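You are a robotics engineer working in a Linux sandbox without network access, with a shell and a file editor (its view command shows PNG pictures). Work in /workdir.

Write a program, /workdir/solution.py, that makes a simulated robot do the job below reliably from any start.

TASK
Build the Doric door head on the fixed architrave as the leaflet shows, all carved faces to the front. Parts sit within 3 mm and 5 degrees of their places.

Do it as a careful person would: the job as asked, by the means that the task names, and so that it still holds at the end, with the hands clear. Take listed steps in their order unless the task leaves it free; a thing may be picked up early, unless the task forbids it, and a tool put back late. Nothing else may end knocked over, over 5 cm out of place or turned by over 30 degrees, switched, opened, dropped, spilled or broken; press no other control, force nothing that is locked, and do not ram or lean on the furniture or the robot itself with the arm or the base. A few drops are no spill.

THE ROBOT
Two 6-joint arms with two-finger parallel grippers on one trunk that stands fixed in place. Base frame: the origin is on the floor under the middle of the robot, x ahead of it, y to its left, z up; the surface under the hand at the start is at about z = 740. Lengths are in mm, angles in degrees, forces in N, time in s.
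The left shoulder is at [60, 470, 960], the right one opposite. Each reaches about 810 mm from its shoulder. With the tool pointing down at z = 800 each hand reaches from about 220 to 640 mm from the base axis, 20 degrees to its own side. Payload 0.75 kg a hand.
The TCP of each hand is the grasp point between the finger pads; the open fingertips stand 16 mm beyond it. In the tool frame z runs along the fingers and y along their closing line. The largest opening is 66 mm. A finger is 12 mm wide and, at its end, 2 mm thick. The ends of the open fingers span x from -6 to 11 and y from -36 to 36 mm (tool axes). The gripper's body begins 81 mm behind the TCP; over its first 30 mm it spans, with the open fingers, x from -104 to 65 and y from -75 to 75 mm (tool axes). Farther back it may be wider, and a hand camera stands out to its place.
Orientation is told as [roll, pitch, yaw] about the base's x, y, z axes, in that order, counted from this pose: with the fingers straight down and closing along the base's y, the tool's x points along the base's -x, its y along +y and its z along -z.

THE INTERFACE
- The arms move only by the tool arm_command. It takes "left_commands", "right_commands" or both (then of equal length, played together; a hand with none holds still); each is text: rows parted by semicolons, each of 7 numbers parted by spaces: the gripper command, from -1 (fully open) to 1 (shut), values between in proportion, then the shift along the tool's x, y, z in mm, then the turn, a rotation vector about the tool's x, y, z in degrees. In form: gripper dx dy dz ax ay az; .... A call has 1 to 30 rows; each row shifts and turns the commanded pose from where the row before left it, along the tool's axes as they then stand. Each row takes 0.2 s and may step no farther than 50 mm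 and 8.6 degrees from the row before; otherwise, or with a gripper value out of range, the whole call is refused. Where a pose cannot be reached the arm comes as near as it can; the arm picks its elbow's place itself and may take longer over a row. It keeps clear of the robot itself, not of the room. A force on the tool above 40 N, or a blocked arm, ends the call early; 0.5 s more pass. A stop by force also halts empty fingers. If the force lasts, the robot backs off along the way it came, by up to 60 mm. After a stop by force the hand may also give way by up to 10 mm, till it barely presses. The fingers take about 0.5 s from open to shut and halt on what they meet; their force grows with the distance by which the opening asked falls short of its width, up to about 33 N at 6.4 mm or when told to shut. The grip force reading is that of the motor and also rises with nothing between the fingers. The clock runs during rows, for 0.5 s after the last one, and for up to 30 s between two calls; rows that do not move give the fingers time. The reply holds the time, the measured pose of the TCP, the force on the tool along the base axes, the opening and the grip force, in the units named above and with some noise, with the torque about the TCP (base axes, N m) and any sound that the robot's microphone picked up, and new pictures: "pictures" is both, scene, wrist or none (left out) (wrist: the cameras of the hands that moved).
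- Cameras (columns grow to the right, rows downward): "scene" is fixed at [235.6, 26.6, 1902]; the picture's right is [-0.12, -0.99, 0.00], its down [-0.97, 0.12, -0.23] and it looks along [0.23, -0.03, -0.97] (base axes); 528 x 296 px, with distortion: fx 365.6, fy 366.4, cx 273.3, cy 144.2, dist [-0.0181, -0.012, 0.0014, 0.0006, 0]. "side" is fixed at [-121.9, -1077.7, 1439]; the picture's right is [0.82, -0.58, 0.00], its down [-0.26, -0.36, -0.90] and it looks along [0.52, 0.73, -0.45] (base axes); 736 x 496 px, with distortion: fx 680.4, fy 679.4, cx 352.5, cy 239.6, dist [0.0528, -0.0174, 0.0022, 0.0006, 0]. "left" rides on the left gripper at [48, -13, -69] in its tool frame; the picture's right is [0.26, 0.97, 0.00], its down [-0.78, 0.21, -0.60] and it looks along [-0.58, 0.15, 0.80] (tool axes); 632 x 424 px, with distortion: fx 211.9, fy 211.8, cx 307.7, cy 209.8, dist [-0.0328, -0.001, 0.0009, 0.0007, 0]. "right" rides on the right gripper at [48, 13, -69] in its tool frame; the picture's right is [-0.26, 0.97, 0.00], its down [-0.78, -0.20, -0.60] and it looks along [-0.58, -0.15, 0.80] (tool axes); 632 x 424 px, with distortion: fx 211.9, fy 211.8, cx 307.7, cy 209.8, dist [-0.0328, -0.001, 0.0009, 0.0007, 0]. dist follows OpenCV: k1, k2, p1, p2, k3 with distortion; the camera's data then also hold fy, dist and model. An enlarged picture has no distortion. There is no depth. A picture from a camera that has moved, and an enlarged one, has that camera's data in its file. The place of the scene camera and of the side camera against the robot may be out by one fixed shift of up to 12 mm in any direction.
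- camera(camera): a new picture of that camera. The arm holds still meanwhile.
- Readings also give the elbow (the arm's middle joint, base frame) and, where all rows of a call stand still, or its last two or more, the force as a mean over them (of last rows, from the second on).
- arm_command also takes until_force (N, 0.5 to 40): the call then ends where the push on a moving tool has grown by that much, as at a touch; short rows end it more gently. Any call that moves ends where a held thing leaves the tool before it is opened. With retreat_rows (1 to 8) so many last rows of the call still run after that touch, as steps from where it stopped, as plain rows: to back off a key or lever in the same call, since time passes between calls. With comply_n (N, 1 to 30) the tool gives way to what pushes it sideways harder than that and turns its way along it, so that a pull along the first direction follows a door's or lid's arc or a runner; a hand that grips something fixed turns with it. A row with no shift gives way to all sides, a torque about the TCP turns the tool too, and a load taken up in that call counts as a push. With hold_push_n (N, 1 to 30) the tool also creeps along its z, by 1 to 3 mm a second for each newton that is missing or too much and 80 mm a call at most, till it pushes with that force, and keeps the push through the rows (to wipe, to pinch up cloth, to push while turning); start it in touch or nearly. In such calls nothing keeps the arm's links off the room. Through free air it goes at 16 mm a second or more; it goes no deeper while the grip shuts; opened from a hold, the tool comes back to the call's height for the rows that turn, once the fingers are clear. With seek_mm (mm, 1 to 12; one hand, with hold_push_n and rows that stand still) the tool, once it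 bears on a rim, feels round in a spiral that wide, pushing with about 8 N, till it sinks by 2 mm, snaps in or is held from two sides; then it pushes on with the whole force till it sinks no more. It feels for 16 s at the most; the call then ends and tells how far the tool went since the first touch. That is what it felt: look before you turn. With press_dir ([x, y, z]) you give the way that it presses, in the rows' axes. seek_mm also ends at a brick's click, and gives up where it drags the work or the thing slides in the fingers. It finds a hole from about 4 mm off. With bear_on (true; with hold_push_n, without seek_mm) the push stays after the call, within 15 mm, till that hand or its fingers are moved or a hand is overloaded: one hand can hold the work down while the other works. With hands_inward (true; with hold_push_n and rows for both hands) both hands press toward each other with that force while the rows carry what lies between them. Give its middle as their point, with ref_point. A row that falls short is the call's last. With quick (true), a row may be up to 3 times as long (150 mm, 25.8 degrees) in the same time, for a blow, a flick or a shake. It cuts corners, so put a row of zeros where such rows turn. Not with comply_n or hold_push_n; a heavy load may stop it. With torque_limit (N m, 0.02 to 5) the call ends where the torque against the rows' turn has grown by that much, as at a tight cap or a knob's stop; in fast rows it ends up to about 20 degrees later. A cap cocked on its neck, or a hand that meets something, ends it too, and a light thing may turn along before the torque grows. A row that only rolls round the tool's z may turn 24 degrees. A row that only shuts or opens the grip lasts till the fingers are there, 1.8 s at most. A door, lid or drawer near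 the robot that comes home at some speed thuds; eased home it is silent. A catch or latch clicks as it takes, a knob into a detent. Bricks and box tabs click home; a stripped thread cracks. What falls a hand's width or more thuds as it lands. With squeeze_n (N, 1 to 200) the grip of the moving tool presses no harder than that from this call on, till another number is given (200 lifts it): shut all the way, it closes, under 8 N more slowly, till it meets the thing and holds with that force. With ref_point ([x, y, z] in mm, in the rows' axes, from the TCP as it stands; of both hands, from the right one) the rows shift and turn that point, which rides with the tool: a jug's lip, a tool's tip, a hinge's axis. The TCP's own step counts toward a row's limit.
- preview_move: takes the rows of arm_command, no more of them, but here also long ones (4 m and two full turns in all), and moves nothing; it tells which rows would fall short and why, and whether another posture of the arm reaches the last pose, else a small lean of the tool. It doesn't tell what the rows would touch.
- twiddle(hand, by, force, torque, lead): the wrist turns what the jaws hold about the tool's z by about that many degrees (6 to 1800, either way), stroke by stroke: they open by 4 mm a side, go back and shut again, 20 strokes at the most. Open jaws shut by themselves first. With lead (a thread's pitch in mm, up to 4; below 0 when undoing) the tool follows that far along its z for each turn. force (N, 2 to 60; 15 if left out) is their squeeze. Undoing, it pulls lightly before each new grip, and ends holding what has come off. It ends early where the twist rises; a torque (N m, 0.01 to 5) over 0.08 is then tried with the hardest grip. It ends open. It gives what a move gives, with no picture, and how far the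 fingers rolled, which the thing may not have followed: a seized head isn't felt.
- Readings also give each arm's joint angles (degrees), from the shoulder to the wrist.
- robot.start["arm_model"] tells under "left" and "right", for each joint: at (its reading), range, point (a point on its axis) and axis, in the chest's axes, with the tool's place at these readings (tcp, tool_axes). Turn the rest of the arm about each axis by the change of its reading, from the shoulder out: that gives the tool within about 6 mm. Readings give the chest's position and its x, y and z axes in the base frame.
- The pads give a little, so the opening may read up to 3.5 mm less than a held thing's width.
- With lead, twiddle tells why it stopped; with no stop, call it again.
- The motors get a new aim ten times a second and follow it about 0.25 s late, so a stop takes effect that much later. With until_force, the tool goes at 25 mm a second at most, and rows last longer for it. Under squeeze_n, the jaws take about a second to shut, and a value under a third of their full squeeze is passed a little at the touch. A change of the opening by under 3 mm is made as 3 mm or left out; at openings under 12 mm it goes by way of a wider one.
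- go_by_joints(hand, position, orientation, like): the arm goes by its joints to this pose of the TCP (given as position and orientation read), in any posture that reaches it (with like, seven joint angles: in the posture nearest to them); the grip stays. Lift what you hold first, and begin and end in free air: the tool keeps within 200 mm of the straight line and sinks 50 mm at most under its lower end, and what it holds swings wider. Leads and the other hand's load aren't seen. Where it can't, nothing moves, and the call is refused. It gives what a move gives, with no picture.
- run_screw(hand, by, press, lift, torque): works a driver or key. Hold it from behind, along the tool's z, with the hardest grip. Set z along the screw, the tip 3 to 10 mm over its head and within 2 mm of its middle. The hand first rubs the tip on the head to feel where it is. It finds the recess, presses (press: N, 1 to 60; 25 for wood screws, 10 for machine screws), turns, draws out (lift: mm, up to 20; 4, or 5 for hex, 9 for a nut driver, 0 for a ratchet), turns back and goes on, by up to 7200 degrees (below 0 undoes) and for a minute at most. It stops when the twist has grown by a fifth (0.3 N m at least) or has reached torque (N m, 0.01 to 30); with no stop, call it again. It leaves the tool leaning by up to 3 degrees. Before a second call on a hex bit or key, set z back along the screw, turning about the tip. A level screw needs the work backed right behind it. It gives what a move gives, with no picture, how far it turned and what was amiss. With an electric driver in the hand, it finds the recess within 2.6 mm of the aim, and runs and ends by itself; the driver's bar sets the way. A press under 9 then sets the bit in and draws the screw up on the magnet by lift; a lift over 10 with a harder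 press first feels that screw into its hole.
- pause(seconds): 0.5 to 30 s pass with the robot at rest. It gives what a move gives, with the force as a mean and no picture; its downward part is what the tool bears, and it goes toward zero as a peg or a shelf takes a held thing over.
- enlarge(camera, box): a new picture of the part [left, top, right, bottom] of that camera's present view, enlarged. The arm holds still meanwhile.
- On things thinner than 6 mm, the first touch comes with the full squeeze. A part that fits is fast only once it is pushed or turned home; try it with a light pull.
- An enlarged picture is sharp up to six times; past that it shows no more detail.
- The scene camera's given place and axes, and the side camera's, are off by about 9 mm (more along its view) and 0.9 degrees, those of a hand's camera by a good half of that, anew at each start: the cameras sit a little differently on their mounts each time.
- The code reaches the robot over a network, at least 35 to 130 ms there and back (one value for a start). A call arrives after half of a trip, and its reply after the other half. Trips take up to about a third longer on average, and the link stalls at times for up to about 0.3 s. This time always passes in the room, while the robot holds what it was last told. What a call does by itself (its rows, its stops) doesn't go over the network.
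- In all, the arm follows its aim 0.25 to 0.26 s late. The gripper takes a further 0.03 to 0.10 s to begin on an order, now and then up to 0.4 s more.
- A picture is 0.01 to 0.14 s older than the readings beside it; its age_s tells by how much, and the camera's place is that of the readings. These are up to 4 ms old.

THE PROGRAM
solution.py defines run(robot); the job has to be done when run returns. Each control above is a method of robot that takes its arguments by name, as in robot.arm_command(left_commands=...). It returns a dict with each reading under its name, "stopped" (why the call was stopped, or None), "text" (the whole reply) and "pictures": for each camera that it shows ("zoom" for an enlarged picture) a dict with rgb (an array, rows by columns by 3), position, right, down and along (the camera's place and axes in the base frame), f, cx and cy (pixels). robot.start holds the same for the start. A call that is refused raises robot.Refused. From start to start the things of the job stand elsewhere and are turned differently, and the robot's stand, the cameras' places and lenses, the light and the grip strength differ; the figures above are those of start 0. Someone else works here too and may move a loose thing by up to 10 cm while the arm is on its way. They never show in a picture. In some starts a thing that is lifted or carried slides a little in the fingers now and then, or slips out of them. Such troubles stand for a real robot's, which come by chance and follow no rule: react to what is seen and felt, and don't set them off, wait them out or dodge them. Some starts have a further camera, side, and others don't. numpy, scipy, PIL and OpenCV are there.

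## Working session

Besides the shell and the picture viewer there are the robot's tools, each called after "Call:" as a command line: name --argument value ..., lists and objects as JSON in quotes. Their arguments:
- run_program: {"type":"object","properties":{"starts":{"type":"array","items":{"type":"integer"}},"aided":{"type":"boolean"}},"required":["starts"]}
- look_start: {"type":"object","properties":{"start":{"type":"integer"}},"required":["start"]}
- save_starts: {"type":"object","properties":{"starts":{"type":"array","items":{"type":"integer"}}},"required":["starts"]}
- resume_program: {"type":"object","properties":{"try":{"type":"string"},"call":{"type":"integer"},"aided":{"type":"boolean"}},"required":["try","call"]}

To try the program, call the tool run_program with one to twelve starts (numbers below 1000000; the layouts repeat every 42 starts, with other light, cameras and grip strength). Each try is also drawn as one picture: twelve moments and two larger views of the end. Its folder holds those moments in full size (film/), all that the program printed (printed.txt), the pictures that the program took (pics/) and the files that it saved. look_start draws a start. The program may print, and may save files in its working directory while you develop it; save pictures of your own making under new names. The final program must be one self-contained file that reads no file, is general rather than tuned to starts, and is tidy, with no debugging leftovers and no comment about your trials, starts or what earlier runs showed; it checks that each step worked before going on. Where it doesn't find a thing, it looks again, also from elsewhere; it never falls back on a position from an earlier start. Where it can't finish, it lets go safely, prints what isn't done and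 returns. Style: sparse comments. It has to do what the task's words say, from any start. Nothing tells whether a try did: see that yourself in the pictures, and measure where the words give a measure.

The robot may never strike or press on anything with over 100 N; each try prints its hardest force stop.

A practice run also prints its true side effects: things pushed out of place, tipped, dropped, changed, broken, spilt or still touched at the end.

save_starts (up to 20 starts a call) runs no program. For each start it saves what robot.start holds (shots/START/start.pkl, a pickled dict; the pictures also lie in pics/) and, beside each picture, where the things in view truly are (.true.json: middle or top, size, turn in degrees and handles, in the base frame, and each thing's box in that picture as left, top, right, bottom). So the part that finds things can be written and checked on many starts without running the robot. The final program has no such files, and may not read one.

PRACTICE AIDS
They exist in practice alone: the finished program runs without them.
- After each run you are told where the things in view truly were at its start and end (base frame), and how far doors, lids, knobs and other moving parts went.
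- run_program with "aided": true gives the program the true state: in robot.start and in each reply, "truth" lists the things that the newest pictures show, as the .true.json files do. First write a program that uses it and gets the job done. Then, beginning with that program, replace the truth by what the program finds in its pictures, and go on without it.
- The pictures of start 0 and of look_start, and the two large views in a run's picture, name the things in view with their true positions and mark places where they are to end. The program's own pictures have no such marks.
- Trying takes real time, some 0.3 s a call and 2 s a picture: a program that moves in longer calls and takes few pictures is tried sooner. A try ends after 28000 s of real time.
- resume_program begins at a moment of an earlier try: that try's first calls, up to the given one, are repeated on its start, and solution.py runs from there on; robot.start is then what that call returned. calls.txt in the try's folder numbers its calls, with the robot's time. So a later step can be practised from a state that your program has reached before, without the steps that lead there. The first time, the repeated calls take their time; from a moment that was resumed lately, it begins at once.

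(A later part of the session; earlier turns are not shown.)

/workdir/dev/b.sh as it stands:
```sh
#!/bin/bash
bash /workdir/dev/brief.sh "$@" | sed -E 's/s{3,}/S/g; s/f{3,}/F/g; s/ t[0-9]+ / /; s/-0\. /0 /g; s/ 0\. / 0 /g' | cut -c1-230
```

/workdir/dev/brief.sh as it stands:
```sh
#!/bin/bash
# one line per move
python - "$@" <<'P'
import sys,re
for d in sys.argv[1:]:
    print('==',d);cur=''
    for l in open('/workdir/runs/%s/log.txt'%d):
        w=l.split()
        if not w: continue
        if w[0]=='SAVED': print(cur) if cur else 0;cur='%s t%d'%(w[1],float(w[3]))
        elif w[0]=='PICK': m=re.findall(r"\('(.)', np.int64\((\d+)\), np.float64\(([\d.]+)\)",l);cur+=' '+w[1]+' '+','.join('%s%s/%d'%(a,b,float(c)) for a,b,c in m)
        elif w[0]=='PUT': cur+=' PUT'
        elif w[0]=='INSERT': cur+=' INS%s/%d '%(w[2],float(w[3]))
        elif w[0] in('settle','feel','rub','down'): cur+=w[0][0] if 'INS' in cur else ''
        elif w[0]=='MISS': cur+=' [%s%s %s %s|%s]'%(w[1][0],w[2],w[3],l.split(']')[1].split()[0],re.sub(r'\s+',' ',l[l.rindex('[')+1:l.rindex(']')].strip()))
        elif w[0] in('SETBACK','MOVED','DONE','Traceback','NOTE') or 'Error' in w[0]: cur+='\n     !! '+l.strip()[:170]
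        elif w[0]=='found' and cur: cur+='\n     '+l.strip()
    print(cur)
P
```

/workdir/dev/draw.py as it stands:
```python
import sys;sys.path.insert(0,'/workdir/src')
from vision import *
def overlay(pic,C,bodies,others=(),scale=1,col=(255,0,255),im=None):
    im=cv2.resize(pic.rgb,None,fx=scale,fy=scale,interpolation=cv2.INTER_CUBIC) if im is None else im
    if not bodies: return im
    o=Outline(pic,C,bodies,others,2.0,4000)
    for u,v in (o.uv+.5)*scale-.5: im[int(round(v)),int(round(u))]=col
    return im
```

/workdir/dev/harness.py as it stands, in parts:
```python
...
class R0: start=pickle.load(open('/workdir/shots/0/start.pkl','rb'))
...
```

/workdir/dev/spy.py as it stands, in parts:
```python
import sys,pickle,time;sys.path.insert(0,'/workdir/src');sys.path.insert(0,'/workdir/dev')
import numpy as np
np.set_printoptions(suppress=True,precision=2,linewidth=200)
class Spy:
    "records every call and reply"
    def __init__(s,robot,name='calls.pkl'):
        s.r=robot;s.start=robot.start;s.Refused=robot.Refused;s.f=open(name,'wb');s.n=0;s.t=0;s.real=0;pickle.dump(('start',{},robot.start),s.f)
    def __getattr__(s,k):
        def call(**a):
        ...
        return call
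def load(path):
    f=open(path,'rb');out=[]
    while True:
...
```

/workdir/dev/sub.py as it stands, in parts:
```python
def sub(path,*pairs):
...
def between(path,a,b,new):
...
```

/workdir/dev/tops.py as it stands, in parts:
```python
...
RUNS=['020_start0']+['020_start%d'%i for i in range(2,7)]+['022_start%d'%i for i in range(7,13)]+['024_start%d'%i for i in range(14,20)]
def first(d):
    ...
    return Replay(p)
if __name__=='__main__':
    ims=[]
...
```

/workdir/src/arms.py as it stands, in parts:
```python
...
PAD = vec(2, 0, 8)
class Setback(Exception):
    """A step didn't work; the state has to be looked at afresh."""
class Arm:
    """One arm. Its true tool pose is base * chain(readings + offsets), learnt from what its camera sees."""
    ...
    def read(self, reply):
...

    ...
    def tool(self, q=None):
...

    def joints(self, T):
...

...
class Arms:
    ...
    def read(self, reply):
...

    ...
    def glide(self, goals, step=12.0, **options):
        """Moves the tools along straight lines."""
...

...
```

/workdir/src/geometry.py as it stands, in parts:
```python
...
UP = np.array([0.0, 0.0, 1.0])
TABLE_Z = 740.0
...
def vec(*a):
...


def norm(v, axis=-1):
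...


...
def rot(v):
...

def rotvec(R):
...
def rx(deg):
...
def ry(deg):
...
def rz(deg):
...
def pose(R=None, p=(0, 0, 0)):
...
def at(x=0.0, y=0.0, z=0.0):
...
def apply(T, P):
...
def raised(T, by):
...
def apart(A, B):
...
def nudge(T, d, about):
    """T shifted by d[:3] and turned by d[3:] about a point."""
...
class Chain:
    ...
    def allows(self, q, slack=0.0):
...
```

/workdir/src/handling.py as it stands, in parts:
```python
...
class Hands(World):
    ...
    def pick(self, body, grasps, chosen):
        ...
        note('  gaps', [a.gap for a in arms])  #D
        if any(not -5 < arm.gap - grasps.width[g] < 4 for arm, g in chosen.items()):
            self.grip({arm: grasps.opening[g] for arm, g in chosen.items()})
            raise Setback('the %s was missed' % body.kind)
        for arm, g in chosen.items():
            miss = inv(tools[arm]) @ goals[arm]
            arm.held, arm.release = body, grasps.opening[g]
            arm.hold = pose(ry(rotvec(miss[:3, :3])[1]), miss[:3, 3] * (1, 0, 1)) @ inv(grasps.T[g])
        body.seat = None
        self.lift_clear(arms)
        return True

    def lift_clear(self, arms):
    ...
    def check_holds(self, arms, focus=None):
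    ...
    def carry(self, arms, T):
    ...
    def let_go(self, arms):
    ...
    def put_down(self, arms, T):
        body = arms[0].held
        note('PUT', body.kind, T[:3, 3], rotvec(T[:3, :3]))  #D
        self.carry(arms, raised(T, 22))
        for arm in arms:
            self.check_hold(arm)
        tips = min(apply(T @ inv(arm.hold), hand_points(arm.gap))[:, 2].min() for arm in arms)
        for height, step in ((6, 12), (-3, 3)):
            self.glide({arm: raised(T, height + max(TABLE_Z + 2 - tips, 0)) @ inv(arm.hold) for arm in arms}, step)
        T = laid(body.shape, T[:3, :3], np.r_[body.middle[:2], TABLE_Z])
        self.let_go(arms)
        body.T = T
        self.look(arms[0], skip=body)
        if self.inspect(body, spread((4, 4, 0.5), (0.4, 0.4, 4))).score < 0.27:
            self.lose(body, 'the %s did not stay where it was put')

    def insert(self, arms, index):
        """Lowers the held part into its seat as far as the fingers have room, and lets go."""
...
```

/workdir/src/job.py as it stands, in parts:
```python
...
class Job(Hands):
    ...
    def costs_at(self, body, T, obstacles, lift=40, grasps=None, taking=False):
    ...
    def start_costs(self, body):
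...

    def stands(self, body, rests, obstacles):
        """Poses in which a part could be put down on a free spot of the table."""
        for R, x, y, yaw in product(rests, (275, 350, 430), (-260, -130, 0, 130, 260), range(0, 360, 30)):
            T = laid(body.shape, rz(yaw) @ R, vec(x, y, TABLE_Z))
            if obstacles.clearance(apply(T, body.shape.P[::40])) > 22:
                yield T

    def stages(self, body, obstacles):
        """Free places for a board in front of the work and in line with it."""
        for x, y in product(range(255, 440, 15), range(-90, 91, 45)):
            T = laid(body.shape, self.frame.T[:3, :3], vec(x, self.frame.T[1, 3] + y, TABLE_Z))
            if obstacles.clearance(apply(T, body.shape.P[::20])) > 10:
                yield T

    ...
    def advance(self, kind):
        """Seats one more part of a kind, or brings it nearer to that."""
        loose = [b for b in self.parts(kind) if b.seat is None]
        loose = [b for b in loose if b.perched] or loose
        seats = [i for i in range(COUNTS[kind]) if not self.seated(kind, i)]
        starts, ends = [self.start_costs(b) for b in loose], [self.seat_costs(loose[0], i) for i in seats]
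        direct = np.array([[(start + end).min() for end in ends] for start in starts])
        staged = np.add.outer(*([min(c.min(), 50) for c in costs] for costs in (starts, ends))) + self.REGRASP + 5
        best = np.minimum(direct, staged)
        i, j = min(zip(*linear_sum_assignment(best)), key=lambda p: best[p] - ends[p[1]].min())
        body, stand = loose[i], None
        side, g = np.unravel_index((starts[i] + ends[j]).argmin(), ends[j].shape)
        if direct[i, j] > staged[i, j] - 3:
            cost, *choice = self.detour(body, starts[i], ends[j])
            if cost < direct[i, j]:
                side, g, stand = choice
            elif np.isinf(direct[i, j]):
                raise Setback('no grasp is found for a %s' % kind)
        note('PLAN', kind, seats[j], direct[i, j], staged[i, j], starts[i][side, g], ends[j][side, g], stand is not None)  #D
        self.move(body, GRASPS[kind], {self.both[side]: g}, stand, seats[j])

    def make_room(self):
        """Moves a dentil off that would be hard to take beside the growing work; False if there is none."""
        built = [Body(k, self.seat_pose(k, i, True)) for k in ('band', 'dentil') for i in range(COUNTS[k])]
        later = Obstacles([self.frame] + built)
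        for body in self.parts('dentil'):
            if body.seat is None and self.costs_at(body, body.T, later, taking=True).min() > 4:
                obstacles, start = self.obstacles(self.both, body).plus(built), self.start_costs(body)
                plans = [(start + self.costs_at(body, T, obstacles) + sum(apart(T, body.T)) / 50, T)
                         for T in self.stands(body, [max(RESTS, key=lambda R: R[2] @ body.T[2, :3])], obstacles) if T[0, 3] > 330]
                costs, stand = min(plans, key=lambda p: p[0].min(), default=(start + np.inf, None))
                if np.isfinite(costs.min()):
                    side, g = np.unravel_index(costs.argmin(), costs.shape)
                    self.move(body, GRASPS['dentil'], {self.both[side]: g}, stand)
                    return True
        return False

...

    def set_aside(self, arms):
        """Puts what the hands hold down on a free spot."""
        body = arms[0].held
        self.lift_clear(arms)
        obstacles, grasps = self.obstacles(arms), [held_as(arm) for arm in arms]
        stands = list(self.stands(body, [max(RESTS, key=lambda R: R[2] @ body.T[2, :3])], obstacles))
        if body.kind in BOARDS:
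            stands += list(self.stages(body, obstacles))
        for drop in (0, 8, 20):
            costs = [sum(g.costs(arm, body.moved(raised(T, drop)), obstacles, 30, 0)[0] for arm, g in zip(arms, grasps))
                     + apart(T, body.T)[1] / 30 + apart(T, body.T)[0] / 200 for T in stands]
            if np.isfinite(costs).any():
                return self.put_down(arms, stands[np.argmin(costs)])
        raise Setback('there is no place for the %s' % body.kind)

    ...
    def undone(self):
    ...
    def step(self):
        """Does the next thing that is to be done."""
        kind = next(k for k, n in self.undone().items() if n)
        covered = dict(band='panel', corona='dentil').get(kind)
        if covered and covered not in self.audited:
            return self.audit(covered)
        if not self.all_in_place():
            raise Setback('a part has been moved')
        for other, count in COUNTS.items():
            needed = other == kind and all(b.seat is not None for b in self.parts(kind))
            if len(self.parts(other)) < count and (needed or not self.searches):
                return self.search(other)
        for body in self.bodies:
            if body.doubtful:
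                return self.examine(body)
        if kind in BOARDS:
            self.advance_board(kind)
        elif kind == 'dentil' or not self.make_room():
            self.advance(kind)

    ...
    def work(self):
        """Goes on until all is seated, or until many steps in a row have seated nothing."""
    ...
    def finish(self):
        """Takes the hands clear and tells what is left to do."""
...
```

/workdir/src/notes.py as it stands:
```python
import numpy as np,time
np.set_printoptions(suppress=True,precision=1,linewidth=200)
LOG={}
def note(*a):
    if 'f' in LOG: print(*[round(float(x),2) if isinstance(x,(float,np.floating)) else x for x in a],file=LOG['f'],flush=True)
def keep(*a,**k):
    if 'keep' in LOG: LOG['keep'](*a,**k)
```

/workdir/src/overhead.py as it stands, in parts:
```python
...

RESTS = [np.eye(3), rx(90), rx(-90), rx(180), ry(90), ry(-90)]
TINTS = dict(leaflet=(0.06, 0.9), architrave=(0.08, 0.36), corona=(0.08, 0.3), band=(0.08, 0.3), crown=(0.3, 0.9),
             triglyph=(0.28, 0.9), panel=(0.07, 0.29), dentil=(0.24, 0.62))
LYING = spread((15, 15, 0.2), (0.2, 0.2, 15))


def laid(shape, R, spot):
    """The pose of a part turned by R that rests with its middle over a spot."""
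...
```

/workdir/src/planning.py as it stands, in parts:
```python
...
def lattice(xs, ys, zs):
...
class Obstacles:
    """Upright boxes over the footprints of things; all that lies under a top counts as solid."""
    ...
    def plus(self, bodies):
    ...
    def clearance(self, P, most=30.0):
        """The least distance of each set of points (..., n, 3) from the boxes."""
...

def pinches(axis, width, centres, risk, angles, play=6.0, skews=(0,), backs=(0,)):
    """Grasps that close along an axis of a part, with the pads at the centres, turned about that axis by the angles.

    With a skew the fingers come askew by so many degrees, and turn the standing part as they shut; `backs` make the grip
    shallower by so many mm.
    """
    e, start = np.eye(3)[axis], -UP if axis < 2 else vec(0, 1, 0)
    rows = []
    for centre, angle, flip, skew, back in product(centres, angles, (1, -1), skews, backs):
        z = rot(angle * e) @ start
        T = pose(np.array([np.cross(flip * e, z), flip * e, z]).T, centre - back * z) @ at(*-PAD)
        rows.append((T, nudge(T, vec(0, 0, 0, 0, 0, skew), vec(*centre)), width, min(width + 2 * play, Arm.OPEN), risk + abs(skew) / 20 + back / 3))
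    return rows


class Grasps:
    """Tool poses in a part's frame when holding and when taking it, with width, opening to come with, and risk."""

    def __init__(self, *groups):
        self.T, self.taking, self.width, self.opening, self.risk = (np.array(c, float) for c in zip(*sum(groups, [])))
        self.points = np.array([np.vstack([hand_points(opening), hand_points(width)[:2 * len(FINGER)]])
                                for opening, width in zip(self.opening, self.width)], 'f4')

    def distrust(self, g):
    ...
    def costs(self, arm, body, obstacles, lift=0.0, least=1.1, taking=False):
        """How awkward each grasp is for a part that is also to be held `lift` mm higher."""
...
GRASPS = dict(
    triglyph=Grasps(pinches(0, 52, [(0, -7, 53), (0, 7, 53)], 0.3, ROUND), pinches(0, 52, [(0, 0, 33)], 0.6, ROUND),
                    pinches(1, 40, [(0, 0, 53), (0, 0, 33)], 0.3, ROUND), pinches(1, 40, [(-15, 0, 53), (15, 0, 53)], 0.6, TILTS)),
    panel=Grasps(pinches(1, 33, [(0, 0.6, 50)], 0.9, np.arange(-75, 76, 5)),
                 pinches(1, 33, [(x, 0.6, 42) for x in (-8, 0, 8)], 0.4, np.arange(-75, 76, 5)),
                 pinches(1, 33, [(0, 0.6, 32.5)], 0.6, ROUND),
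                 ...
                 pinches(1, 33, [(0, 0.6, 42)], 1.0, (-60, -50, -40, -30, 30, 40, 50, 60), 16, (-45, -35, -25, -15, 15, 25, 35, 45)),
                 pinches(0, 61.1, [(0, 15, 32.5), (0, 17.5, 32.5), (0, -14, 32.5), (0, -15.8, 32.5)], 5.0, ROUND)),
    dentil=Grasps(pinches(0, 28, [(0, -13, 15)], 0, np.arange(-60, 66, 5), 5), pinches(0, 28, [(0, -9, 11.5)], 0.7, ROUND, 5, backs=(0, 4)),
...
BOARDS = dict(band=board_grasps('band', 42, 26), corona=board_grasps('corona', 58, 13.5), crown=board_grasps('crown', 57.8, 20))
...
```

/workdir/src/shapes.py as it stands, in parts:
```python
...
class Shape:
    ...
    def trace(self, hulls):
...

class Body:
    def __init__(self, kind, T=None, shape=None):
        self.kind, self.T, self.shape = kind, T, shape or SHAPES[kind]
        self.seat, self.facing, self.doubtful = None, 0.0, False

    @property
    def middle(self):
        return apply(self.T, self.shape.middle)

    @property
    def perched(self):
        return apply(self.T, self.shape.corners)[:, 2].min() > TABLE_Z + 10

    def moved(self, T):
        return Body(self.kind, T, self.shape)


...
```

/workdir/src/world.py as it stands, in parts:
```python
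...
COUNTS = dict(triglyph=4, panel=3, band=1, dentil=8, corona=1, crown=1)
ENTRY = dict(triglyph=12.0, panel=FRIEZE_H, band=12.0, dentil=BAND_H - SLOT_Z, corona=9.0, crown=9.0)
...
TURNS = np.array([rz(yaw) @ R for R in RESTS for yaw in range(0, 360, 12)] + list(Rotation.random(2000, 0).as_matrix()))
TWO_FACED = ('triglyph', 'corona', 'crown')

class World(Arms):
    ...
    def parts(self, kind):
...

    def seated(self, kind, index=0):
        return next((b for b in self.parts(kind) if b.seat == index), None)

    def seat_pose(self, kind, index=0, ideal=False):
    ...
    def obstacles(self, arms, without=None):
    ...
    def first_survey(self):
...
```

```bash
cd /workdir; cat > dev/surveys.py <<'E'
import sys;sys.path.insert(0,'/workdir/dev')
from tops import *
import json,glob
for d in sys.argv[1:] or RUNS:
    r=first(d);J=Job(r);J.first_survey();s=int(d.split('start')[1])
    T=json.load(open(glob.glob('/workdir/shots/%d/pics/*scene*.true.json'%s)[0]))['things'] if os.path.exists('/workdir/shots/%d'%s) else []
    e=[min((b.middle-t['centre'] for b in J.bodies),key=norm)[:2] for t in T]
    print(s,[len(J.parts(k)) for k in COUNTS]==list(COUNTS.values()),T and np.round([*np.mean(e,0),norm(e-np.mean(e,0)).max()]),' '.join('%s %d,%d/%d'%(k[:2],*J.parts(k)[0].middle[:2],rotvec(J.parts(k)[0].T[:3,:3])[2]) for k in('architrave','band','corona','crown')),flush=True)
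    pickle.dump([(b.kind,b.T) for b in J.bodies],open('/workdir/tops/bodies%d.pkl'%s,'wb'))
E
(python dev/surveys.py 020_start{0,2,3,4,5,6} 022_start{7,8,9} > /tmp/a.txt &  python dev/surveys.py 022_start{10,11,12} 024_start{14,15,16,17,18,19} > /tmp/b.txt; wait); cat /tmp/a.txt /tmp/b.txt
```

```text
0 True [-8.  5.  1.] ar 562,-15/-90 ba 549,271/0 co 709,364/-1 cr 577,470/6
2 True [-20.   6.   4.] ar 548,-112/-89 ba 609,175/0 co 618,250/0 cr 568,379/11
3 True [-16.  -6.   5.] ar 552,-25/-89 ba 694,211/-13 co 614,340/0 cr 568,459/11
4 True [ 5. 12.  9.] ar 572,-6/-88 ba 718,274/-4 co 584,366/-177 cr 526,486/3
5 True [-2. -7.  3.] ar 569,-27/-90 ba 630,249/2 co 627,340/0 cr 596,452/-9
6 True [12.  3.  6.] ar 580,-16/-89 ba 725,241/0 co 702,362/0 cr 623,484/0
7 True [-1.  5.  1.] ar 569,-14/-90 ba 696,256/-4 co 645,340/1 cr 576,438/-3
8 True [-8. -2.  4.] ar 561,-21/-89 ba 727,228/-3 co 668,348/2 cr 689,450/4
9 True [ 18. -20.   5.] ar 589,-40/-90 ba 734,238/-3 co 648,324/0 cr 714,453/-1
10 True [-6. 11.  3.] ar 565,-8/-90 ba 695,251/-5 co 691,367/-4 cr 629,494/8
11 True [-7. -4.  6.] ar 561,-23/-89 ba 692,216/-9 co 635,331/0 cr 554,442/-3
12 True [1. 9. 4.] ar 570,-10/-89 ba 609,257/0 co 645,350/-2 cr 656,454/4
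14 True [-15. -10.   5.] ar 557,-30/-90 ba 548,247/-1 co 739,322/-2 cr 553,458/-5
15 True [-8.  1.  7.] ar 560,-117/-89 ba 631,157/3 co 551,250/-4 cr 558,362/2
16 True [-5. -1.  1.] ar 565,-120/-89 ba 701,150/0 co 677,244/177 cr 654,368/9
17 True [11. -8.  3.] ar 582,-28/-90 ba 744,241/-6 co 659,346/0 cr 558,467/8
18 True [-12.   6.   2.] ar 558,-14/-90 ba 568,271/-1 co 641,347/0 cr 532,465/9
19 True [ 3. -4.  7.] ar 575,-25/-90 ba 607,245/-2 co 685,339/0 cr 695,469/-12
```

```bash
cd /workdir; python - <<'E'
import sys;sys.path.insert(0,'/workdir/dev')
from harness import *
import json,glob
from collections import defaultdict
D=defaultdict(list);G=defaultdict(list)
for s in range(20):
    T=json.load(open(glob.glob('/workdir/shots/%d/pics/*scene*.true.json'%s)[0]))['things']
    if not os.path.exists('tops/bodies%d.pkl'%s): continue
    B=[Body(k,P) for k,P in pickle.load(open('tops/bodies%d.pkl'%s,'rb'))]
    e=np.mean([min((b.middle-t['centre'] for b in B),key=norm)[:2] for t in T],0)
    y0=round((B[1].middle[1]-e[1]+20)/100)*100
    for b in B:
        D[b.kind,y0].append((*(b.middle[:2]-e),rotvec(b.T[:3,:3])[2]))
        for c in B:
            if c is not b: G[tuple(sorted((b.kind,c.kind)))].append(max(Obstacles([c]).clearance(apply(b.T,b.shape.P[::3])*(1,1,0),99),Obstacles([b]).clearance(apply(c.T,c.shape.P[::3])*(1,1,0),99)))
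for k,v in sorted(D.items()): v=np.array(v);print(k,len(v),v.min(0).round(),v.max(0).round())
print({a[:3]+'-'+b[:3]:np.sort(v)[:8:2].round().astype(int).tolist() for (a,b),v in G.items() if min(v)<60})
E
```

```text
('architrave', -100) 3 [ 569. -120.  -90.] [ 570. -119.  -89.]
('architrave', 0) 15 [568. -21. -91.] [572. -19. -89.]
('band', -100) 3 [630. 151.  -0.] [706. 169.   3.]
('band', 0) 15 [558. 217. -14.] [736. 267.   3.]
('corona', -100) 3 [560. 244.  -4.] [682. 249. 177.]
('corona', 0) 15 [ 580.  333. -178.] [754. 360.   3.]
('crown', -100) 3 [567. 362.   3.] [659. 373.  11.]
('crown', 0) 15 [522. 433. -12.] [698. 483.  11.]
('dentil', -100) 24 [ 345. -372. -119.] [568.  69. -42.]
('dentil', 0) 120 [ 331. -267. -131.] [571. 232. -49.]
('leaflet', -100) 3 [ 854. -485.  -91.] [ 867. -365.  -87.]
('leaflet', 0) 15 [ 848. -398.  -93.] [ 876. -257.  -87.]
('panel', -100) 9 [ 619. -527. -122.] [ 706. -303.  -67.]
('panel', 0) 45 [ 600. -474. -124.] [ 722. -221.  -47.]
('triglyph', -100) 12 [ 334. -561. -135.] [ 562. -329.  -62.]
('triglyph', 0) 60 [ 332. -466. -133.] [ 640. -194.  -56.]
{'lea-pan': [29, 29, 31, 34], 'arc-ban': [8, 10, 11, 14], 'arc-tri': [2, 9, 13, 19], 'arc-pan': [0, 11, 12, 14], 'arc-den': [0, 1, 1, 2], 'ban-cor': [16, 20, 22, 23], 'cor-cro': [17, 20, 22, 23], 'ban-den': [31, 32, 40, 42], 'tri-tri': [17, 22, 26, 28], 'pan-tri': [20, 23, 24, 25], 'den-tri': [19, 25, 25, 26], 'pan-pan': [24, 24, 28, 28], 'den-pan': [27, 73, 89, 99], 'den-den': [16, 17, 19, 22]}
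```

```bash
cd /workdir; cat > dev/plansim.py <<'E'
"runs the planner on known and made-up layouts with ideal arms"
import sys;sys.path.insert(0,'/workdir/dev')
import os;os.environ['OMP_NUM_THREADS']=os.environ['OPENBLAS_NUM_THREADS']='1'
from harness import *
import io,job
cv2.setNumThreads(1)
def layout(s):
    if os.path.exists('/workdir/tops/bodies%d.pkl'%s):
        B=[Body(k,P) for k,P in pickle.load(open('/workdir/tops/bodies%d.pkl'%s,'rb'))]
        for b in B:
            if b.kind=='corona' and b.T[0,0]<0: b.T=b.T@HALF_TURN
        return B
    g=np.random.default_rng(s);U=g.uniform
    def put(k,x,y,w): return Body(k,laid(SHAPES[k],rz(w),vec(x,y,TABLE_Z)))
    def gap(b,c): return 99 if norm(b.middle-c.middle)>norm(b.shape.hi-b.shape.lo)/2+norm(c.shape.hi-c.shape.lo)/2+30 else min(Obstacles([p]).clearance(apply(q.T,q.shape.P[::5])*(1,1,0),99) for p,q in((b,c),(c,b)))
    while True:
        y0=-20 if U()<.65 else -120;B=[put('leaflet',U(848,876),U(-400,-255)+(y0+20)*U(),U(-93,-87)),put('architrave',570,y0,-90)]
        Z=dict(band=((550,740),(y0+237,y0+290),(-14,5)),corona=((555,755),(y0+353,y0+380),(-6,5)),crown=((520,715),(y0+453,y0+503),(-12,12)),
               panel=((600,725),(y0-455+(y0<-50)*45,y0-190),(-130,-47)),triglyph=((332,645),(y0-445,y0-175),(-135,-50)),dentil=((331,572),(y0-252,y0+252),(-133,-45)))
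        for k,z in Z.items():
            for _ in range(COUNTS[k]):
                for _ in range(200):
                    b=put(k,*[U(*r) for r in z])
                    if all(gap(b,c)>dict(architrave=0.5,leaflet=25).get(c.kind,16) for c in B): B.append(b);break
        if len(B)==20: break
    D=at(*g.normal(0,9,2))
    for b in B: b.T=D@b.T
    return B
class Ok: score=1;support=100
class Sim(Job):
    PATIENCE=6
    def __init__(s,n):
        R0.Refused=Stop;super().__init__(R0);s.bodies=layout(n);s.frame=s.parts('architrave')[0];s.trace=[];s.bad=[]
        for b in s.bodies: b.facing=99
        for a in s.both: a.calibrated=a.parked=a.known_aim=True;a.q=vec(-90*a.side,-20,135,0,65,0);a.gap=66
        for G in list(GRASPS.values())+list(BOARDS.values()): G.risk=G.__dict__.setdefault('risk0',G.risk.copy()).copy()
    def follow(s,paths,*a,**k):
        for arm,p in paths.items():
            if not arm.chain.allows(np.array(p),9).all(): s.bad.append('limit')
            arm.q=p[-1];arm.gap=arm.gap if arm.held else arm.opening
            if arm.held: arm.held.T=arm.tool()@arm.hold
    def send(s,*a,**k): pass
    def grip(s,o,wait=2):
        for a,mm in o.items(): a.opening=mm;a.gap=mm or s.width[a]
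    def pick(s,body,grasps,chosen,*a,**k):
        s.width={a:grasps.width[g] for a,g in chosen.items()};return super().pick(body,grasps,chosen,*a,**k)
    def move(s,body,grasps,chosen,stand=None,seat=None):
        c=max(grasps.costs(a,body,s.obstacles(s.both,body),40,taking=True)[g] for a,g in chosen.items())
        s.trace.append(body.kind[:2]+('' if stand is None else '>')+('' if c<7 else '(%.0f)'%c));super().move(body,grasps,chosen,stand,seat)
    def look(s,*a,**k): return True
    def inspect(s,*a,**k): return Ok
    def check_hold(s,*a,**k): return True
    def all_in_place(s): return True
    def survey(s): pass
    def miss(s,body,i,*a): body.T=s.seat_pose(body.kind,i);return 0
def simulate(n,verbose=False):
    J=Sim(n);t=time.time();errs=[]
    def keep(tag,x,*a):
        if tag=='setback':
            errs.append(str(x));J.trace.append('!')
            if not isinstance(x,Setback): traceback.print_exc()
    notes.LOG['keep']=keep;so=sys.stdout
    if verbose: notes.LOG['f']=so
    sys.stdout=io.StringIO();J.work();J.finish();sys.stdout=so
    left={k:v for k,v in J.undone().items() if v}
    print(n,'FAIL' if left else 'ok','%ds'%(time.time()-t),' '.join(x for x in J.trace if len(x)>2 or x=='!'),dict(Counter(errs)) or '',set(J.bad) or '',flush=True);return J
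if __name__=='__main__':
    from multiprocessing import Pool
    def f(n): simulate(n)
    with Pool(2) as p: p.map(f,eval(sys.argv[1]),1)
E
time python dev/plansim.py "[0,2,3,4,5,6,7,8,9,10,11,12,14,15,16,17,18,19]"
```

```text
2 ok 18s tr> ba> co> cr>  
0 ok 21s de> tr> tr> pa> ba> co> cr>  
3 ok 26s tr> tr> pa> ba> de> co> cr>  
5 ok 23s tr> tr> pa>(8) ba> co> cr>  
4 FAIL 67s tr> pa> ! ! ! ! ! ! {'no grasp is found for a panel': 6} 
6 ok 21s tr> tr> pa> ba> co> cr>  
7 ok 20s tr> tr> pa> ba> co> cr>  
8 ok 25s tr> tr> pa> ba> de> co> cr>  
9 ok 22s tr> tr> pa(8) pa> ba> co> cr>  
10 ok 25s tr> tr> pa> ba> co> cr>  
11 ok 21s tr> tr> pa> ba> co> cr>  
12 ok 24s tr> tr> pa> ba> co> cr>  
14 ok 21s de> tr> pa> ba> co> cr>  
15 ok 17s tr> ba> co> cr>  
16 FAIL 9s tr> ! ! ! ! ! {'no grasp is found for the band': 5} 
17 ok 24s de> tr> tr> pa> ba> co> cr>  
18 ok 22s tr> tr> pa> ba> co> cr>  
19 ok 23s tr> tr> pa> ba> co> cr>  
real	3m50.811s
user	7m11.053s
sys	0m4.505s
```

```bash
cd /workdir; time timeout 570 python dev/plansim.py "range(100,136)" | sed 's/ba> //; s/co> cr>//; s/tr> //g'
```

```text
100 FAIL 17s pa> pa> ! ! ! ! ! {'no grasp is found for the band': 5} 
101 ok 19s pa>   
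102 ok 22s pa>   
103 ok 23s pa>   
105 ok 20s de> pa>   
104 ok 24s de> pa>   
106 ok 19s de> pa>   
107 ok 19s pa>   
108 ok 18s pa>   
109 ok 20s pa>   
110 ok 22s pa> de>   
111 FAIL 52s de> pa> ! ! ! ! ! ! {'no grasp is found for a panel': 6} 
112 FAIL 55s ! ! ! ! ! ! {'no grasp is found for a panel': 6} 
113 ok 22s pa>   
114 FAIL 9s ! ! ! ! ! {'no grasp is found for the band': 5} 
115 ok 23s pa>(7) pa>(7)   
116 ok 22s pa>   
117 ok 15s   
118 ok 20s de> pa>(8)   
120 FAIL 8s ! ! ! ! ! {'no grasp is found for the band': 5} 
119 ok 22s pa(7) pa> de>   
122 ok 16s   
121 ok 20s pa(8) pa>   
124 FAIL 9s ! ! ! ! ! {'no grasp is found for the band': 5} 
123 ok 16s   
125 ok 20s pa>   
127 ok 22s pa>(7)   
126 FAIL 48s de> pa> ! ! ! ! ! ! {'no grasp is found for a panel': 6} 
128 ok 14s   
129 ok 22s pa>   
130 ok 24s de> pa>   
131 ok 21s pa>   
132 ok 24s de> pa>   
133 ok 18s de>   
134 ok 26s de> pa> de>   
135 ok 25s pa> pa>(8) pa>(7)   
real	6m54.384s
user	13m28.461s
sys	0m4.008s
```

```bash
cd /workdir; cat > dev/diag.py <<'E'
import sys;sys.path.insert(0,'/workdir/dev')
from plansim import *
def built(J,kinds): return [Body(k,J.seat_pose(k,i,True)) for k in kinds for i in range(COUNTS[k])]
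for n in eval(sys.argv[2]):
    J=Sim(n);fixed=[J.frame]+J.parts('leaflet')
    for b in J.parts(sys.argv[1]):
        out=[]
        for name,obs in (('now',[c for c in J.bodies if c is not b]),('bare',fixed),('none',[]),('later',fixed+built(J,['triglyph','panel'])+[c for c in J.bodies if c.kind in BOARDS and c is not b])):
            c=J.costs_at(b,b.T,Obstacles(obs),taking=True);out.append('%s %.1f(%d)'%(name,c.min(),np.isfinite(c).sum()))
        if b.kind!='panel' or c.min()>6: print(n,int(J.frame.T[1,3]),b.middle.round(),int(rotvec(b.T[:3,:3])[2]),*out)
E
python dev/diag.py band "[16,100,114,120,124,3,4,9]"; python dev/diag.py panel "[4,15,111,112,126,5,9,135]"
```

```text
16 -120 [701. 150. 762.] 0 now 4.0(4) bare 4.0(4) none 4.0(4) later inf(0)
100 -126 [668. 152. 762.] 3 now 1.7(18) bare 1.7(18) none 1.7(18) later inf(0)
114 -123 [662. 136. 762.] -4 now 1.4(20) bare 1.4(20) none 1.4(20) later inf(0)
120 -127 [644. 138. 762.] -6 now 1.1(31) bare 1.1(31) none 1.1(31) later inf(0)
124 -109 [712. 137. 762.] -2 now 7.4(1) bare 7.4(1) none 7.4(1) later inf(0)
3 -25 [694. 211. 762.] -13 now 1.2(22) bare 1.2(22) none 1.2(22) later 1.2(11)
4 -6 [719. 274. 762.] -4 now 1.2(27) bare 1.2(27) none 1.2(27) later 1.2(27)
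9 -40 [735. 238. 762.] -3 now 2.0(11) bare 2.0(11) none 2.0(11) later 2.0(11)
4 -6 [ 711. -353.  772.] -83 now 7.8(1) bare 6.1(5) none 6.1(5) later 6.1(5)
4 -6 [ 656. -221.  772.] -63 now 6.8(2) bare 6.8(2) none 5.7(9) later inf(0)
15 -117 [ 667. -353.  772.] -66 now 3.3(14) bare 3.3(18) none 2.8(31) later 6.2(6)
111 -22 [ 667. -234.  772.] -53 now 5.7(5) bare 5.7(5) none 3.8(21) later inf(0)
112 -30 [ 707. -225.  772.] -66 now 7.6(2) bare 7.6(2) none 7.6(2) later inf(0)
126 -14 [ 639. -214.  772.] -55 now 4.0(5) bare 4.0(5) none 3.5(19) later inf(0)
5 -27 [ 695. -263.  772.] -73 now 8.4(1) bare 7.2(3) none 7.2(3) later 8.4(1)
135 -14 [ 687. -284.  772.] -71 now 6.4(3) bare 6.4(4) none 6.0(7) later 7.2(3)
135 -14 [ 714. -391.  772.] -83 now 7.6(1) bare 7.2(3) none 7.2(3) later 7.2(3)
```

```bash
cd /workdir; python - <<'E'
import sys;sys.path.insert(0,'/workdir/dev')
from sub import *
between('planning.py',"def pinches(","class Grasps:",'''def pinches(axis, width, centres, risk, angles, play=6.0, skews=(0,), tips=(0,), backs=(0,)):
    """Grasps that close along an axis of a part, with the pads at the centres, turned about that axis by the angles.

    With `skews` and `tips` the fingers come askew by so many degrees, and turn or tip the standing part as they shut;
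    `backs` make the grip shallower by so many mm.
    """
    e, start = np.eye(3)[axis], -UP if axis < 2 else vec(0, 1, 0)
    rows = []
    for centre, angle, flip, skew, tip, back in product(centres, angles, (1, -1), skews, tips, backs):
        z = rot(angle * e) @ start
        T = pose(np.array([np.cross(flip * e, z), flip * e, z]).T, centre - back * z) @ at(*-PAD)
        taking = nudge(T, vec(0, 0, 0, tip, 0, skew), vec(*centre))
        rows.append((T, taking, width, min(width + 2 * play, Arm.OPEN), risk + abs(skew) / 20 + abs(tip) / 12 + back / 3))
    return rows


''')
sub('planning.py',("""                 pinches(0, 61.1,""","""                 pinches(1, 33, [(0, 0.6, 45)], 1.0, range(-45, 46, 15), 16, (-20, 0, 20), (-30, -22, -14, 14, 22, 30)),
                 pinches(0, 61.1,"""))
sub('handling.py',("""        body.seat = None
        self.lift_clear(arms)
        return True
""","""        body.seat = None
        return True
"""),("""        T = laid(body.shape, T[:3, :3], np.r_[body.middle[:2], TABLE_Z])
        self.let_go(arms)
        body.T = T
""","""        self.leave(arms, T[:3, :3])

    def leave(self, arms, R):
        body = arms[0].held
        T = laid(body.shape, R, np.r_[body.middle[:2], TABLE_Z])
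        self.let_go(arms)
        body.T = T
"""))
between('job.py',"    def stands(","    def stages(",'''    def stands(self, body, rests, obstacles):
        """Poses in which a part could be put down on a free spot of the table."""
        grid, spots = lattice(range(275, 451, 25), range(-325, 326, 25), [TABLE_Z]), []
        room = obstacles.clearance(grid[:, None], 85) - np.abs(grid[:, 1]) / 20
        for i in np.argsort(-room):
            if room[i] > 25 and all(norm(grid[i] - spot) > 110 for spot in spots):
                spots.append(grid[i])
        for R, spot, yaw in product(rests, spots, range(0, 360, 30)):
            T = laid(body.shape, rz(yaw) @ R, spot)
            if obstacles.clearance(apply(T, body.shape.P[::40])) > 22:
                yield T

''')
between('job.py',"    def make_room(","    def set_aside(",'''    def move_off(self, body, wanted, gap=0):
        """Puts a small part down elsewhere, `gap` mm clear of the wanted places; False if it can't be."""
        obstacles, start = self.obstacles(self.both, body).plus(wanted), self.start_costs(body)
        if np.isinf(start.min()):
            return False
        plans = [(start + self.costs_at(body, T, obstacles) + sum(apart(T, body.T)) / 50 + 2 * (T[0, 3] < 330), T)
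                 for T in self.stands(body, [body.lie], obstacles) if Obstacles(wanted).clearance(T[None, :3, 3], 200) > gap + 30]
        costs, stand = min(plans, key=lambda p: p[0].min(), default=(start + np.inf, None))
        if np.isinf(costs.min()):
            return False
        side, g = np.unravel_index(costs.argmin(), costs.shape)
        self.move(body, GRASPS[body.kind], {self.both[side]: g}, stand)
        return True

    def clear_round(self, wanted, gap):
        """Moves off the nearest of the small parts that lie within `gap` mm of the wanted places; False if there is none."""
        room = Obstacles(wanted)
        gaps = {b: room.clearance(apply(b.T, b.shape.corners), 200) for b in self.loose(*SMALL) if b not in wanted}
        return any(gaps[b] < gap and self.move_off(b, wanted, gap) for b in sorted(gaps, key=gaps.get))

    def make_room(self):
        """Moves a part off that would be hard to take beside the grown work; False if there is none."""
        standing = [b for b in self.bodies if b not in self.loose(*COUNTS)]
        for kinds in (('triglyph', 'panel'), ('band', 'dentil')):
            built = [Body(k, self.seat_pose(k, i, True)) for k in kinds for i in range(COUNTS[k])]
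            for body in self.loose(kinds[1]):
                now, later = (self.costs_at(body, body.T, Obstacles(standing + more), taking=True).min() for more in ([], built))
                if later > max(4, now + 1.5):
                    hindered = self.start_costs(body).min() > min(later - 1, now + 3)
                    if hindered and self.clear_round([body], 80) or self.move_off(body, built):
                        return True
        return False

    def drag(self, body, cost):
        """Draws a board along the table by its end to where it costs less to take; False if it can't be."""
        ends, obstacles = BOARDS[body.kind], self.obstacles(self.both, body)
        start, plans = self.costs_at(body, body.T, obstacles, 40, ends), []
        for way in (-1, 1):
            for by in range(20, 260, 20):
                T = body.T @ at(way * by)
                if obstacles.clearance(apply(T, body.shape.P[::5])) < min(obstacles.clearance(apply(body.T, body.shape.P[::5])) - 2, 6):
                    break
                then = self.costs_at(body, T, obstacles).min()
                if then < cost - 2 and by > 50:
                    plans.append((start + self.costs_at(body, T, obstacles, 40, ends) + 2 * then + by / 100, way * by))
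        costs, by = min(plans, key=lambda p: p[0].min(), default=(start + np.inf, 0))
        if np.isinf(costs.min()):
            return False
        side, g = np.unravel_index(costs.argmin(), costs.shape)
        arm, R = self.both[side], body.T[:3, :3]
        note('DRAG', body.kind, by)  #D
        if self.pick(body, ends, {arm: g}):
            self.glide({arm: at(*(R[:, 0] * by + 2 * UP)) @ arm.tool()}, 8, learn=0)
            self.leave([arm], R)
        return True

    def advance_board(self, kind):
        """Seats a board with both hands, or lays it down with one where both can take it."""
        body, ends = self.parts(kind)[0], BOARDS[kind]
        obstacles, seat = self.obstacles(self.both, body), self.seat_pose(kind)
        finish = self.costs_at(body, seat, obstacles, ENTRY[kind] + 16, ends)
        costs = finish + self.costs_at(body, body.T, obstacles, 40, ends)
        note('PLAN', kind, costs.min(1), finish.min(1))  #D
        if (costs.min(1) < finish.min(1) + 8).all():
            return self.move(body, ends, dict(zip(self.both, costs.argmin(1))), seat=0)
        start, plans = self.costs_at(body, body.T, obstacles), []
        lane = [body, body.moved(body.T @ at(-220 * np.sign(body.T[0, 0])))]
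        if start.min() > 5 and (self.drag(body, start.min()) or self.clear_round(lane, 12)):
            return
        for T in self.stages(body, obstacles):
            one = start + self.costs_at(body, T, obstacles)
            two = (finish + self.costs_at(body, T, obstacles, 40, ends)).min(1).sum()
            tight = 30 / obstacles.clearance(apply(T, body.shape.P[::20])) + abs(T[1, 3] - seat[1, 3]) / 100
            plans.append((one.min() + two + tight, *np.unravel_index(one.argmin(), one.shape), T))
        cost, side, g, stand = min(plans, key=lambda p: p[0], default=(np.inf, 0, 0, 0))
        if np.isfinite(cost):
            self.move(body, GRASPS[kind], {self.both[side]: g}, stand)
        elif not self.clear_round([body, body.moved(at(270 - seat[0, 3], 0, TABLE_Z - seat[2, 3]) @ seat)], 25):
            raise Setback('no grasp is found for the %s' % kind)

    def move(self, body, grasps, chosen, stand=None, seat=None):
        arms = list(chosen)
        try:
            if not self.pick(body, grasps, chosen):
                return
            self.lift_clear(arms)
            self.check_holds(arms)
            if stand is not None:
                return self.put_down(arms, stand)
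            self.carry(arms, raised(self.seat_pose(body.kind, seat), ENTRY[body.kind] + 13))
            self.insert(arms, seat)
        except Setback:
            for g in chosen.values():
                grasps.distrust(g)
            raise

''')
sub('job.py',("[max(RESTS, key=lambda R: R[2] @ body.T[2, :3])]","[body.lie]"),
("""        loose = [b for b in self.parts(kind) if b.seat is None]
        loose = [b for b in loose if b.perched] or loose
""","""        loose = [b for b in self.loose(kind) if b.perched] or self.loose(kind)
"""),
("""            elif np.isinf(direct[i, j]):
                raise""","""            elif np.isinf(direct[i, j]):
                if self.clear_round([body], 80):
                    return
                raise"""),
("needed = other == kind and all(b.seat is not None for b in self.parts(kind))","needed = other == kind and not self.loose(kind)"))
sub('world.py',("""    def seated(self""","""    def loose(self, *kinds):
        return [b for b in self.bodies if b.kind in kinds and b.seat is None]

    def seated(self"""),("TWO_FACED = ('triglyph', 'corona', 'crown')","SMALL, TWO_FACED = ('triglyph', 'panel', 'dentil'), ('triglyph', 'corona', 'crown')"))
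sub('overhead.py',("RESTS = [np.eye(3), rx(90), rx(-90), rx(180), ry(90), ry(-90)]\n",""))
sub('shapes.py',("""

class Body:""","""
RESTS = [np.eye(3), rx(90), rx(-90), rx(180), ry(90), ry(-90)]


class Body:"""),("""    def moved(self""","""    @property
    def lie(self):
        return max(RESTS, key=lambda R: R[2] @ self.T[2, :3])

    def moved(self"""))
E
sed -i "s/    def look(s,\*a,\*\*k): return True/    def drag(s,*a):\n        r=super().drag(*a);s.trace+=['DRAG']*r;return r\n&/" dev/plansim.py
python dev/diag.py panel "[4,15,111,112,126,5,9,135]"; python dev/plansim.py "[4,16,100,111,112,114,120,124,126,135]"
```

```text
112 -30 [ 707. -225.  772.] -66 now 6.5(12) bare 6.5(12) none 6.5(13) later 6.5(5)
16 ok 21s tr> DRAG ba> co> cr>  
4 ok 27s tr> pa> ba> co> cr>  
100 ok 29s tr> pa> de> DRAG ba> co> cr>  
111 ok 35s de> tr> tr> pa(9) pa> ba> co> cr>  
112 ok 24s tr> tr> pa> ba> co> cr>  
114 ok 29s pa> tr> DRAG ba> co> cr>  
120 ok 22s tr> DRAG ba> co> cr>  
124 ok 25s tr> DRAG de> DRAG ba> co> cr>  
126 ok 33s de> tr> tr> pa> ba> co> cr>  
135 ok 34s tr> tr> pa> pa> ba> co> cr>  
```

```bash
cd /workdir; (timeout 1500 python dev/plansim.py "range(136,200)" > /tmp/sim1.txt 2>&1 &) ; bash dev/b.sh 024_start17 | cut -c1-150 | tail -32
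```

```text
     !! SETBACK 150 the triglyph is not where it was
     found triglyph 0.5 [340.  -49.6 779. ] [   0   0 -179.]
170 t279
173 triglyph l11/52 INS1/0 Sffd [t1 0.5 0.5|-0.2 -0.3 0.1 -0.1 0.2 -0.1]
198 triglyph r289/40 PUT
215 triglyph l282/40 INS0/0 SFd [t0 0.41 0.42|0.1 0.1 0.4 -0.2 0 -0.1]
247 panel r169/33 INS2/10 Sffd [p2 0.45 0.47|-0.4 -0.4 0.9 -0.4 0.4 0.1]
281 panel r239/33 INS1/36 SFd [p1 0.53 0.53|-0.1 0.2 0.6 -0.2 -0.1 0.2]
314 panel r527/33 PUT
331 panel l198/33 INS0/20 Sffd [p0 0.37 0.44|-0.8 0.9 1.3 0.3 0.8 -0.2]
364 [p0 0.4 0.41|1.9 0 0.6 -0.6 -1.9 1.5] [p1 0.47 0.48|-0.7 -0.4 0.3 0.3 -0.4 -1.] [p2 0.56 0.57|0.1 0.4 -0.3 0.3 0.9 -0.5]
372 band l158/42 PUT
     !! SETBACK 381 in row 4 (left hand): the force on the tool passed its limit at 40 N (the readings are from after the stop); t PUT
     !! SETBACK 384 in row 6 (left hand): the force on the tool passed its limit at 40 N (the readings are from after the stop); t PUT
     !! SETBACK 387 in row 6 (left hand): the force on the tool passed its limit at 40 N (the readings are from after the stop); t PUT
     !! SETBACK 390 in row 5 (left hand): the force on the tool passed its limit at 40 N (the readings are from after the stop); t PUT
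421 band l12/42,r183/42 INS0/0 SFd [b0 0.48 0.51|0.7 0 0.5 -0.4 -0.3 -0.3] [b0 0.59 0.6|0.6 0.4 -0.2 0.1 0.2 0.1]
461 dentil l33/28 INS1/0 SFd [d1 0.32 0.35|-1.8 -0.4 3.4 -0.1 -1.2 -0.] [d1 0.37 0.36|0.4 -0.2 0.1 -0.6 -1.9 0.2]
494 dentil r33/28 INS6/0 Sffd [d6 0.47 0.49|0.6 0.1 -0.9 0 -0.2 -0.3]
523 dentil r35/28 INS5/0 Sffd [d5 0.39 0.46|0.6 -0.4 -0.7 -0.7 0 -1.2]
549 dentil r31/28 INS7/0 SFd [d7 0.42 0.47|0.5 0 -1.2 0 -0.5 -0.2]
576 dentil l31/28 INS0/0 Sffd [d0 0.31 0.35|-2.8 -0.8 4.7 -0.4 -0.1 1.1] [d0 0.37 0.38|0.7 -0.4 0 -0.1 -1.3 -0.4]
605 dentil r43/28 INS4/0 SFd [d4 0.39 0.46|1.3 -0.3 -1.1 0.1 0.1 -0.8]
635 dentil l39/28 INS2/0 SFd [d2 0.31 0.35|-0.8 -0.4 1.4 -0.6 -0.2 -0.]
665 dentil r47/28 INS3/0 SFd [d3 0.41 0.43|0.5 0.2 -0.5 0.4 -1. -0.7]
694 [d2 0.32 0.37|1.5 -0.3 0.1 -0.3 -1.5 -1.1] [d1 0.31 0.38|1.7 0.5 -0.9 -0.4 1.1 0.3] [d0 0.33 0.33|0.8 0 0 0.5 -1.6 -0.9] [d3 0.35 0.37|1.2 0.2 -0.
702 corona l170/58 PUT
721 corona l16/58,r183/58 INS0/0 SFd [c0 0.47 0.49|0.8 0.9 0.9 -0.1 0.2 -0.2] [c0 0.57 0.58|0.8 0 0 0.1 -0.3 -0.1]
764 crown l172/57 PUT
782 crown l16/57,r183/57 INS0/0 SFd [c0 0.41 0.49|0.8 1.4 2. 0 -0.1 -0.2] [c0 0.54 0.57|0.5 -0.7 0.4 0.4 -0.3 -0.1] [c0 0.55 0.56|-0.2 -1. -0.4 -0.1 -
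     !! DONE {'triglyph': 0, 'panel': 0, 'band': 0, 'dentil': 0, 'corona': 0, 'crown': 0}
837 t1222
```

```bash
cd /workdir; cat > dev/calls.py <<'E'
import sys;sys.path.insert(0,'/workdir/dev')
from harness import *
L=load('/workdir/runs/%s/calls.pkl'%sys.argv[1]);a,b,h=int(sys.argv[2]),int(sys.argv[3]),sys.argv[4]
for i in range(a,b+1):
    k,arg,r=L[i]
    if k in('camera','enlarge'): continue
    rows=np.array([[float(x) for x in t.split()] for t in arg.get(h+'_commands','0 0 0 0 0 0 0').split(';')])
    print(i,k[:3],'mm',norm(rows[:,1:4]).round().astype(int)[:10],'p',np.round(r[h+'_position']),'F',np.round(r[h+'_wrist_force']),'q',np.round(r[h+'_joint angles']).astype(int),'gap',r[h+'_finger_gap'],(r['stopped'] or '')[:17])
E
python dev/calls.py 024_start17 372 396 left; grep -n -A3 "PICK band" runs/024_start17/log.txt | head -5 | cut -c1-250
```

```text
374 arm mm [0] p [ 60. 248. 938.] F [ 0. -2. -1.] q [ 90 -21   0 135   0  66   0] gap 45.1 
375 arm mm [15 16 16 24 31 38 39 39 40 40] p [726. 241. 811.] F [ 2. -1.  3.] q [ 22  61   0  47 -17  34  27] gap 54.0 
377 arm mm [8 7 7 7 4 0] p [728. 248. 774.] F [-13.   5.   3.] q [ 21  65   0  47 -19  30  29] gap 54.0 
378 arm mm [0 0 0] p [729. 248. 775.] F [-9.  4.  4.] q [ 21  65   0  47 -19  30  29] gap 41.5 
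379 arm mm [23  7  7  7  0  0] p [726. 251. 792.] F [14. -5. -8.] q [ 21  62   0  48 -18  32  29] gap 41.5 
381 arm mm [12 23 22 22 21 16 18 17 16 15] p [717. 254. 786.] F [ 7. -2. -1.] q [ 21  62   0  48 -17  35  27] gap 41.5 stopped in row 4 
382 arm mm [15  7 12  8  0  0] p [713. 255. 802.] F [ 4. -1. -9.] q [ 21  60   0  48 -15  38  25] gap 41.5 
383 go_ mm [0] p [713. 255. 801.] F [ 1. -0. -3.] q [ 21  60   0  48 -15  38  25] gap 41.5 
384 arm mm [25 18 22 22 21 19 15 17 16 15] p [699. 258. 806.] F [ 0. -1. -0.] q [ 21  60   0  45 -13  47  22] gap 41.5 stopped in row 6 
385 arm mm [20  8  8  8  0  0] p [696. 260. 820.] F [ 3. -1. -8.] q [ 21  58   0  45 -12  50  21] gap 41.5 
386 go_ mm [0] p [694. 261. 819.] F [-7.  3. -3.] q [ 21  58   0  45 -12  50  21] gap 41.5 
387 arm mm [24 19 22 22 21 19 18 17 16 15] p [678. 262. 831.] F [ 7. -3. -1.] q [ 21  58   0  42 -10  60  18] gap 41.5 stopped in row 6 
388 arm mm [19  8  8  8  0  0] p [677. 265. 853.] F [19. -8. -5.] q [ 21  56   0  41 -10  62  18] gap 41.5 
389 go_ mm [0] p [676. 265. 853.] F [-13.   5.  -3.] q [ 21  56   0  41 -10  63  18] gap 41.5 
390 arm mm [22 19 22 20 20 19 18 17 16 15] p [658. 271. 858.] F [-8.  3. -2.] q [21 55  0 41 -9 69 17] gap 41.5 stopped in row 5 
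391 arm mm [19  8  8  8  0  0] p [654. 273. 880.] F [10. -3. -6.] q [21 53  0 41 -9 72 17] gap 41.5 
392 go_ mm [0] p [653. 273. 880.] F [-8.  3. -4.] q [21 53  0 41 -9 72 17] gap 41.5 
393 arm mm [21 18 21 20 20 19 18 16 15 15] p [418.  22. 990.] F [  9. -11.  -2.] q [50 25  0 74  6 53 -8] gap 41.5 
394 arm mm [12 12 12 12 12 12 12 12 14 17] p [289.  31. 791.] F [-2.  3.  1.] q [  55   31    0  112   82   19 -110] gap 41.5 
396 arm mm [8 7 0] p [289.  28. 776.] F [-3.  6.  1.] q [ 56  33   0 109  71  19 -98] gap 41.5 
547:PICK band [744.7 241.8 762.5] [('l', np.int64(158), np.float64(42.0), array([ 0.,  0., 26.]), array([ 0.6, -0.1, -0.8]))]
548-  look l blur 1.2 score 0.42 231 [ 0.1 -0.1  0.1 -0.1 -0.   0. ] []
549-   # 376
550-  refit band 0.57 186 [ 0.3 -0.4 -0.1 -0.  -0.1  0. ]
--
```

```bash
cd /workdir; cat > dev/t1.py <<'E'
import sys;sys.path.insert(0,'/workdir/dev')
from harness import *
d=sys.argv[1];L=load('/workdir/runs/%s/calls.pkl'%d);A=Arm('left',L[0][2])
for i in map(int,sys.argv[2:]):
    j=i-1;A.read(L[j][2]);T=A.chain.tool(A.q+A.sag(A.q));q=[A.q+A.sag(A.q)]
    for t in L[i][1]['left_commands'].split(';')[:8]:
        r=np.array(t.split(),float);T=T@pose(rot(r[4:]),r[1:4]);q.append(A.chain.joints(T))
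    print(i,A.q,L[i][2]['stopped']);print(np.diff(q,axis=0).T)
E
python dev/t1.py 024_start17 381 390 393
```

```text
Traceback (most recent call last):
  File "/workdir/dev/t1.py", line 5, in <module>
    j=i-1;A.read(L[j][2]);T=A.chain.tool(A.q+A.sag(A.q));q=[A.q+A.sag(A.q)]
          ~~~~~~^^^^^^^^^
  File "/workdir/src/arms.py", line 33, in read
    roll, pitch, yaw = reply[self.name + '_orientation']
                       ~~~~~^^^^^^^^^^^^^^^^^^^^^^^^^^^^
KeyError: 'left_orientation'
```

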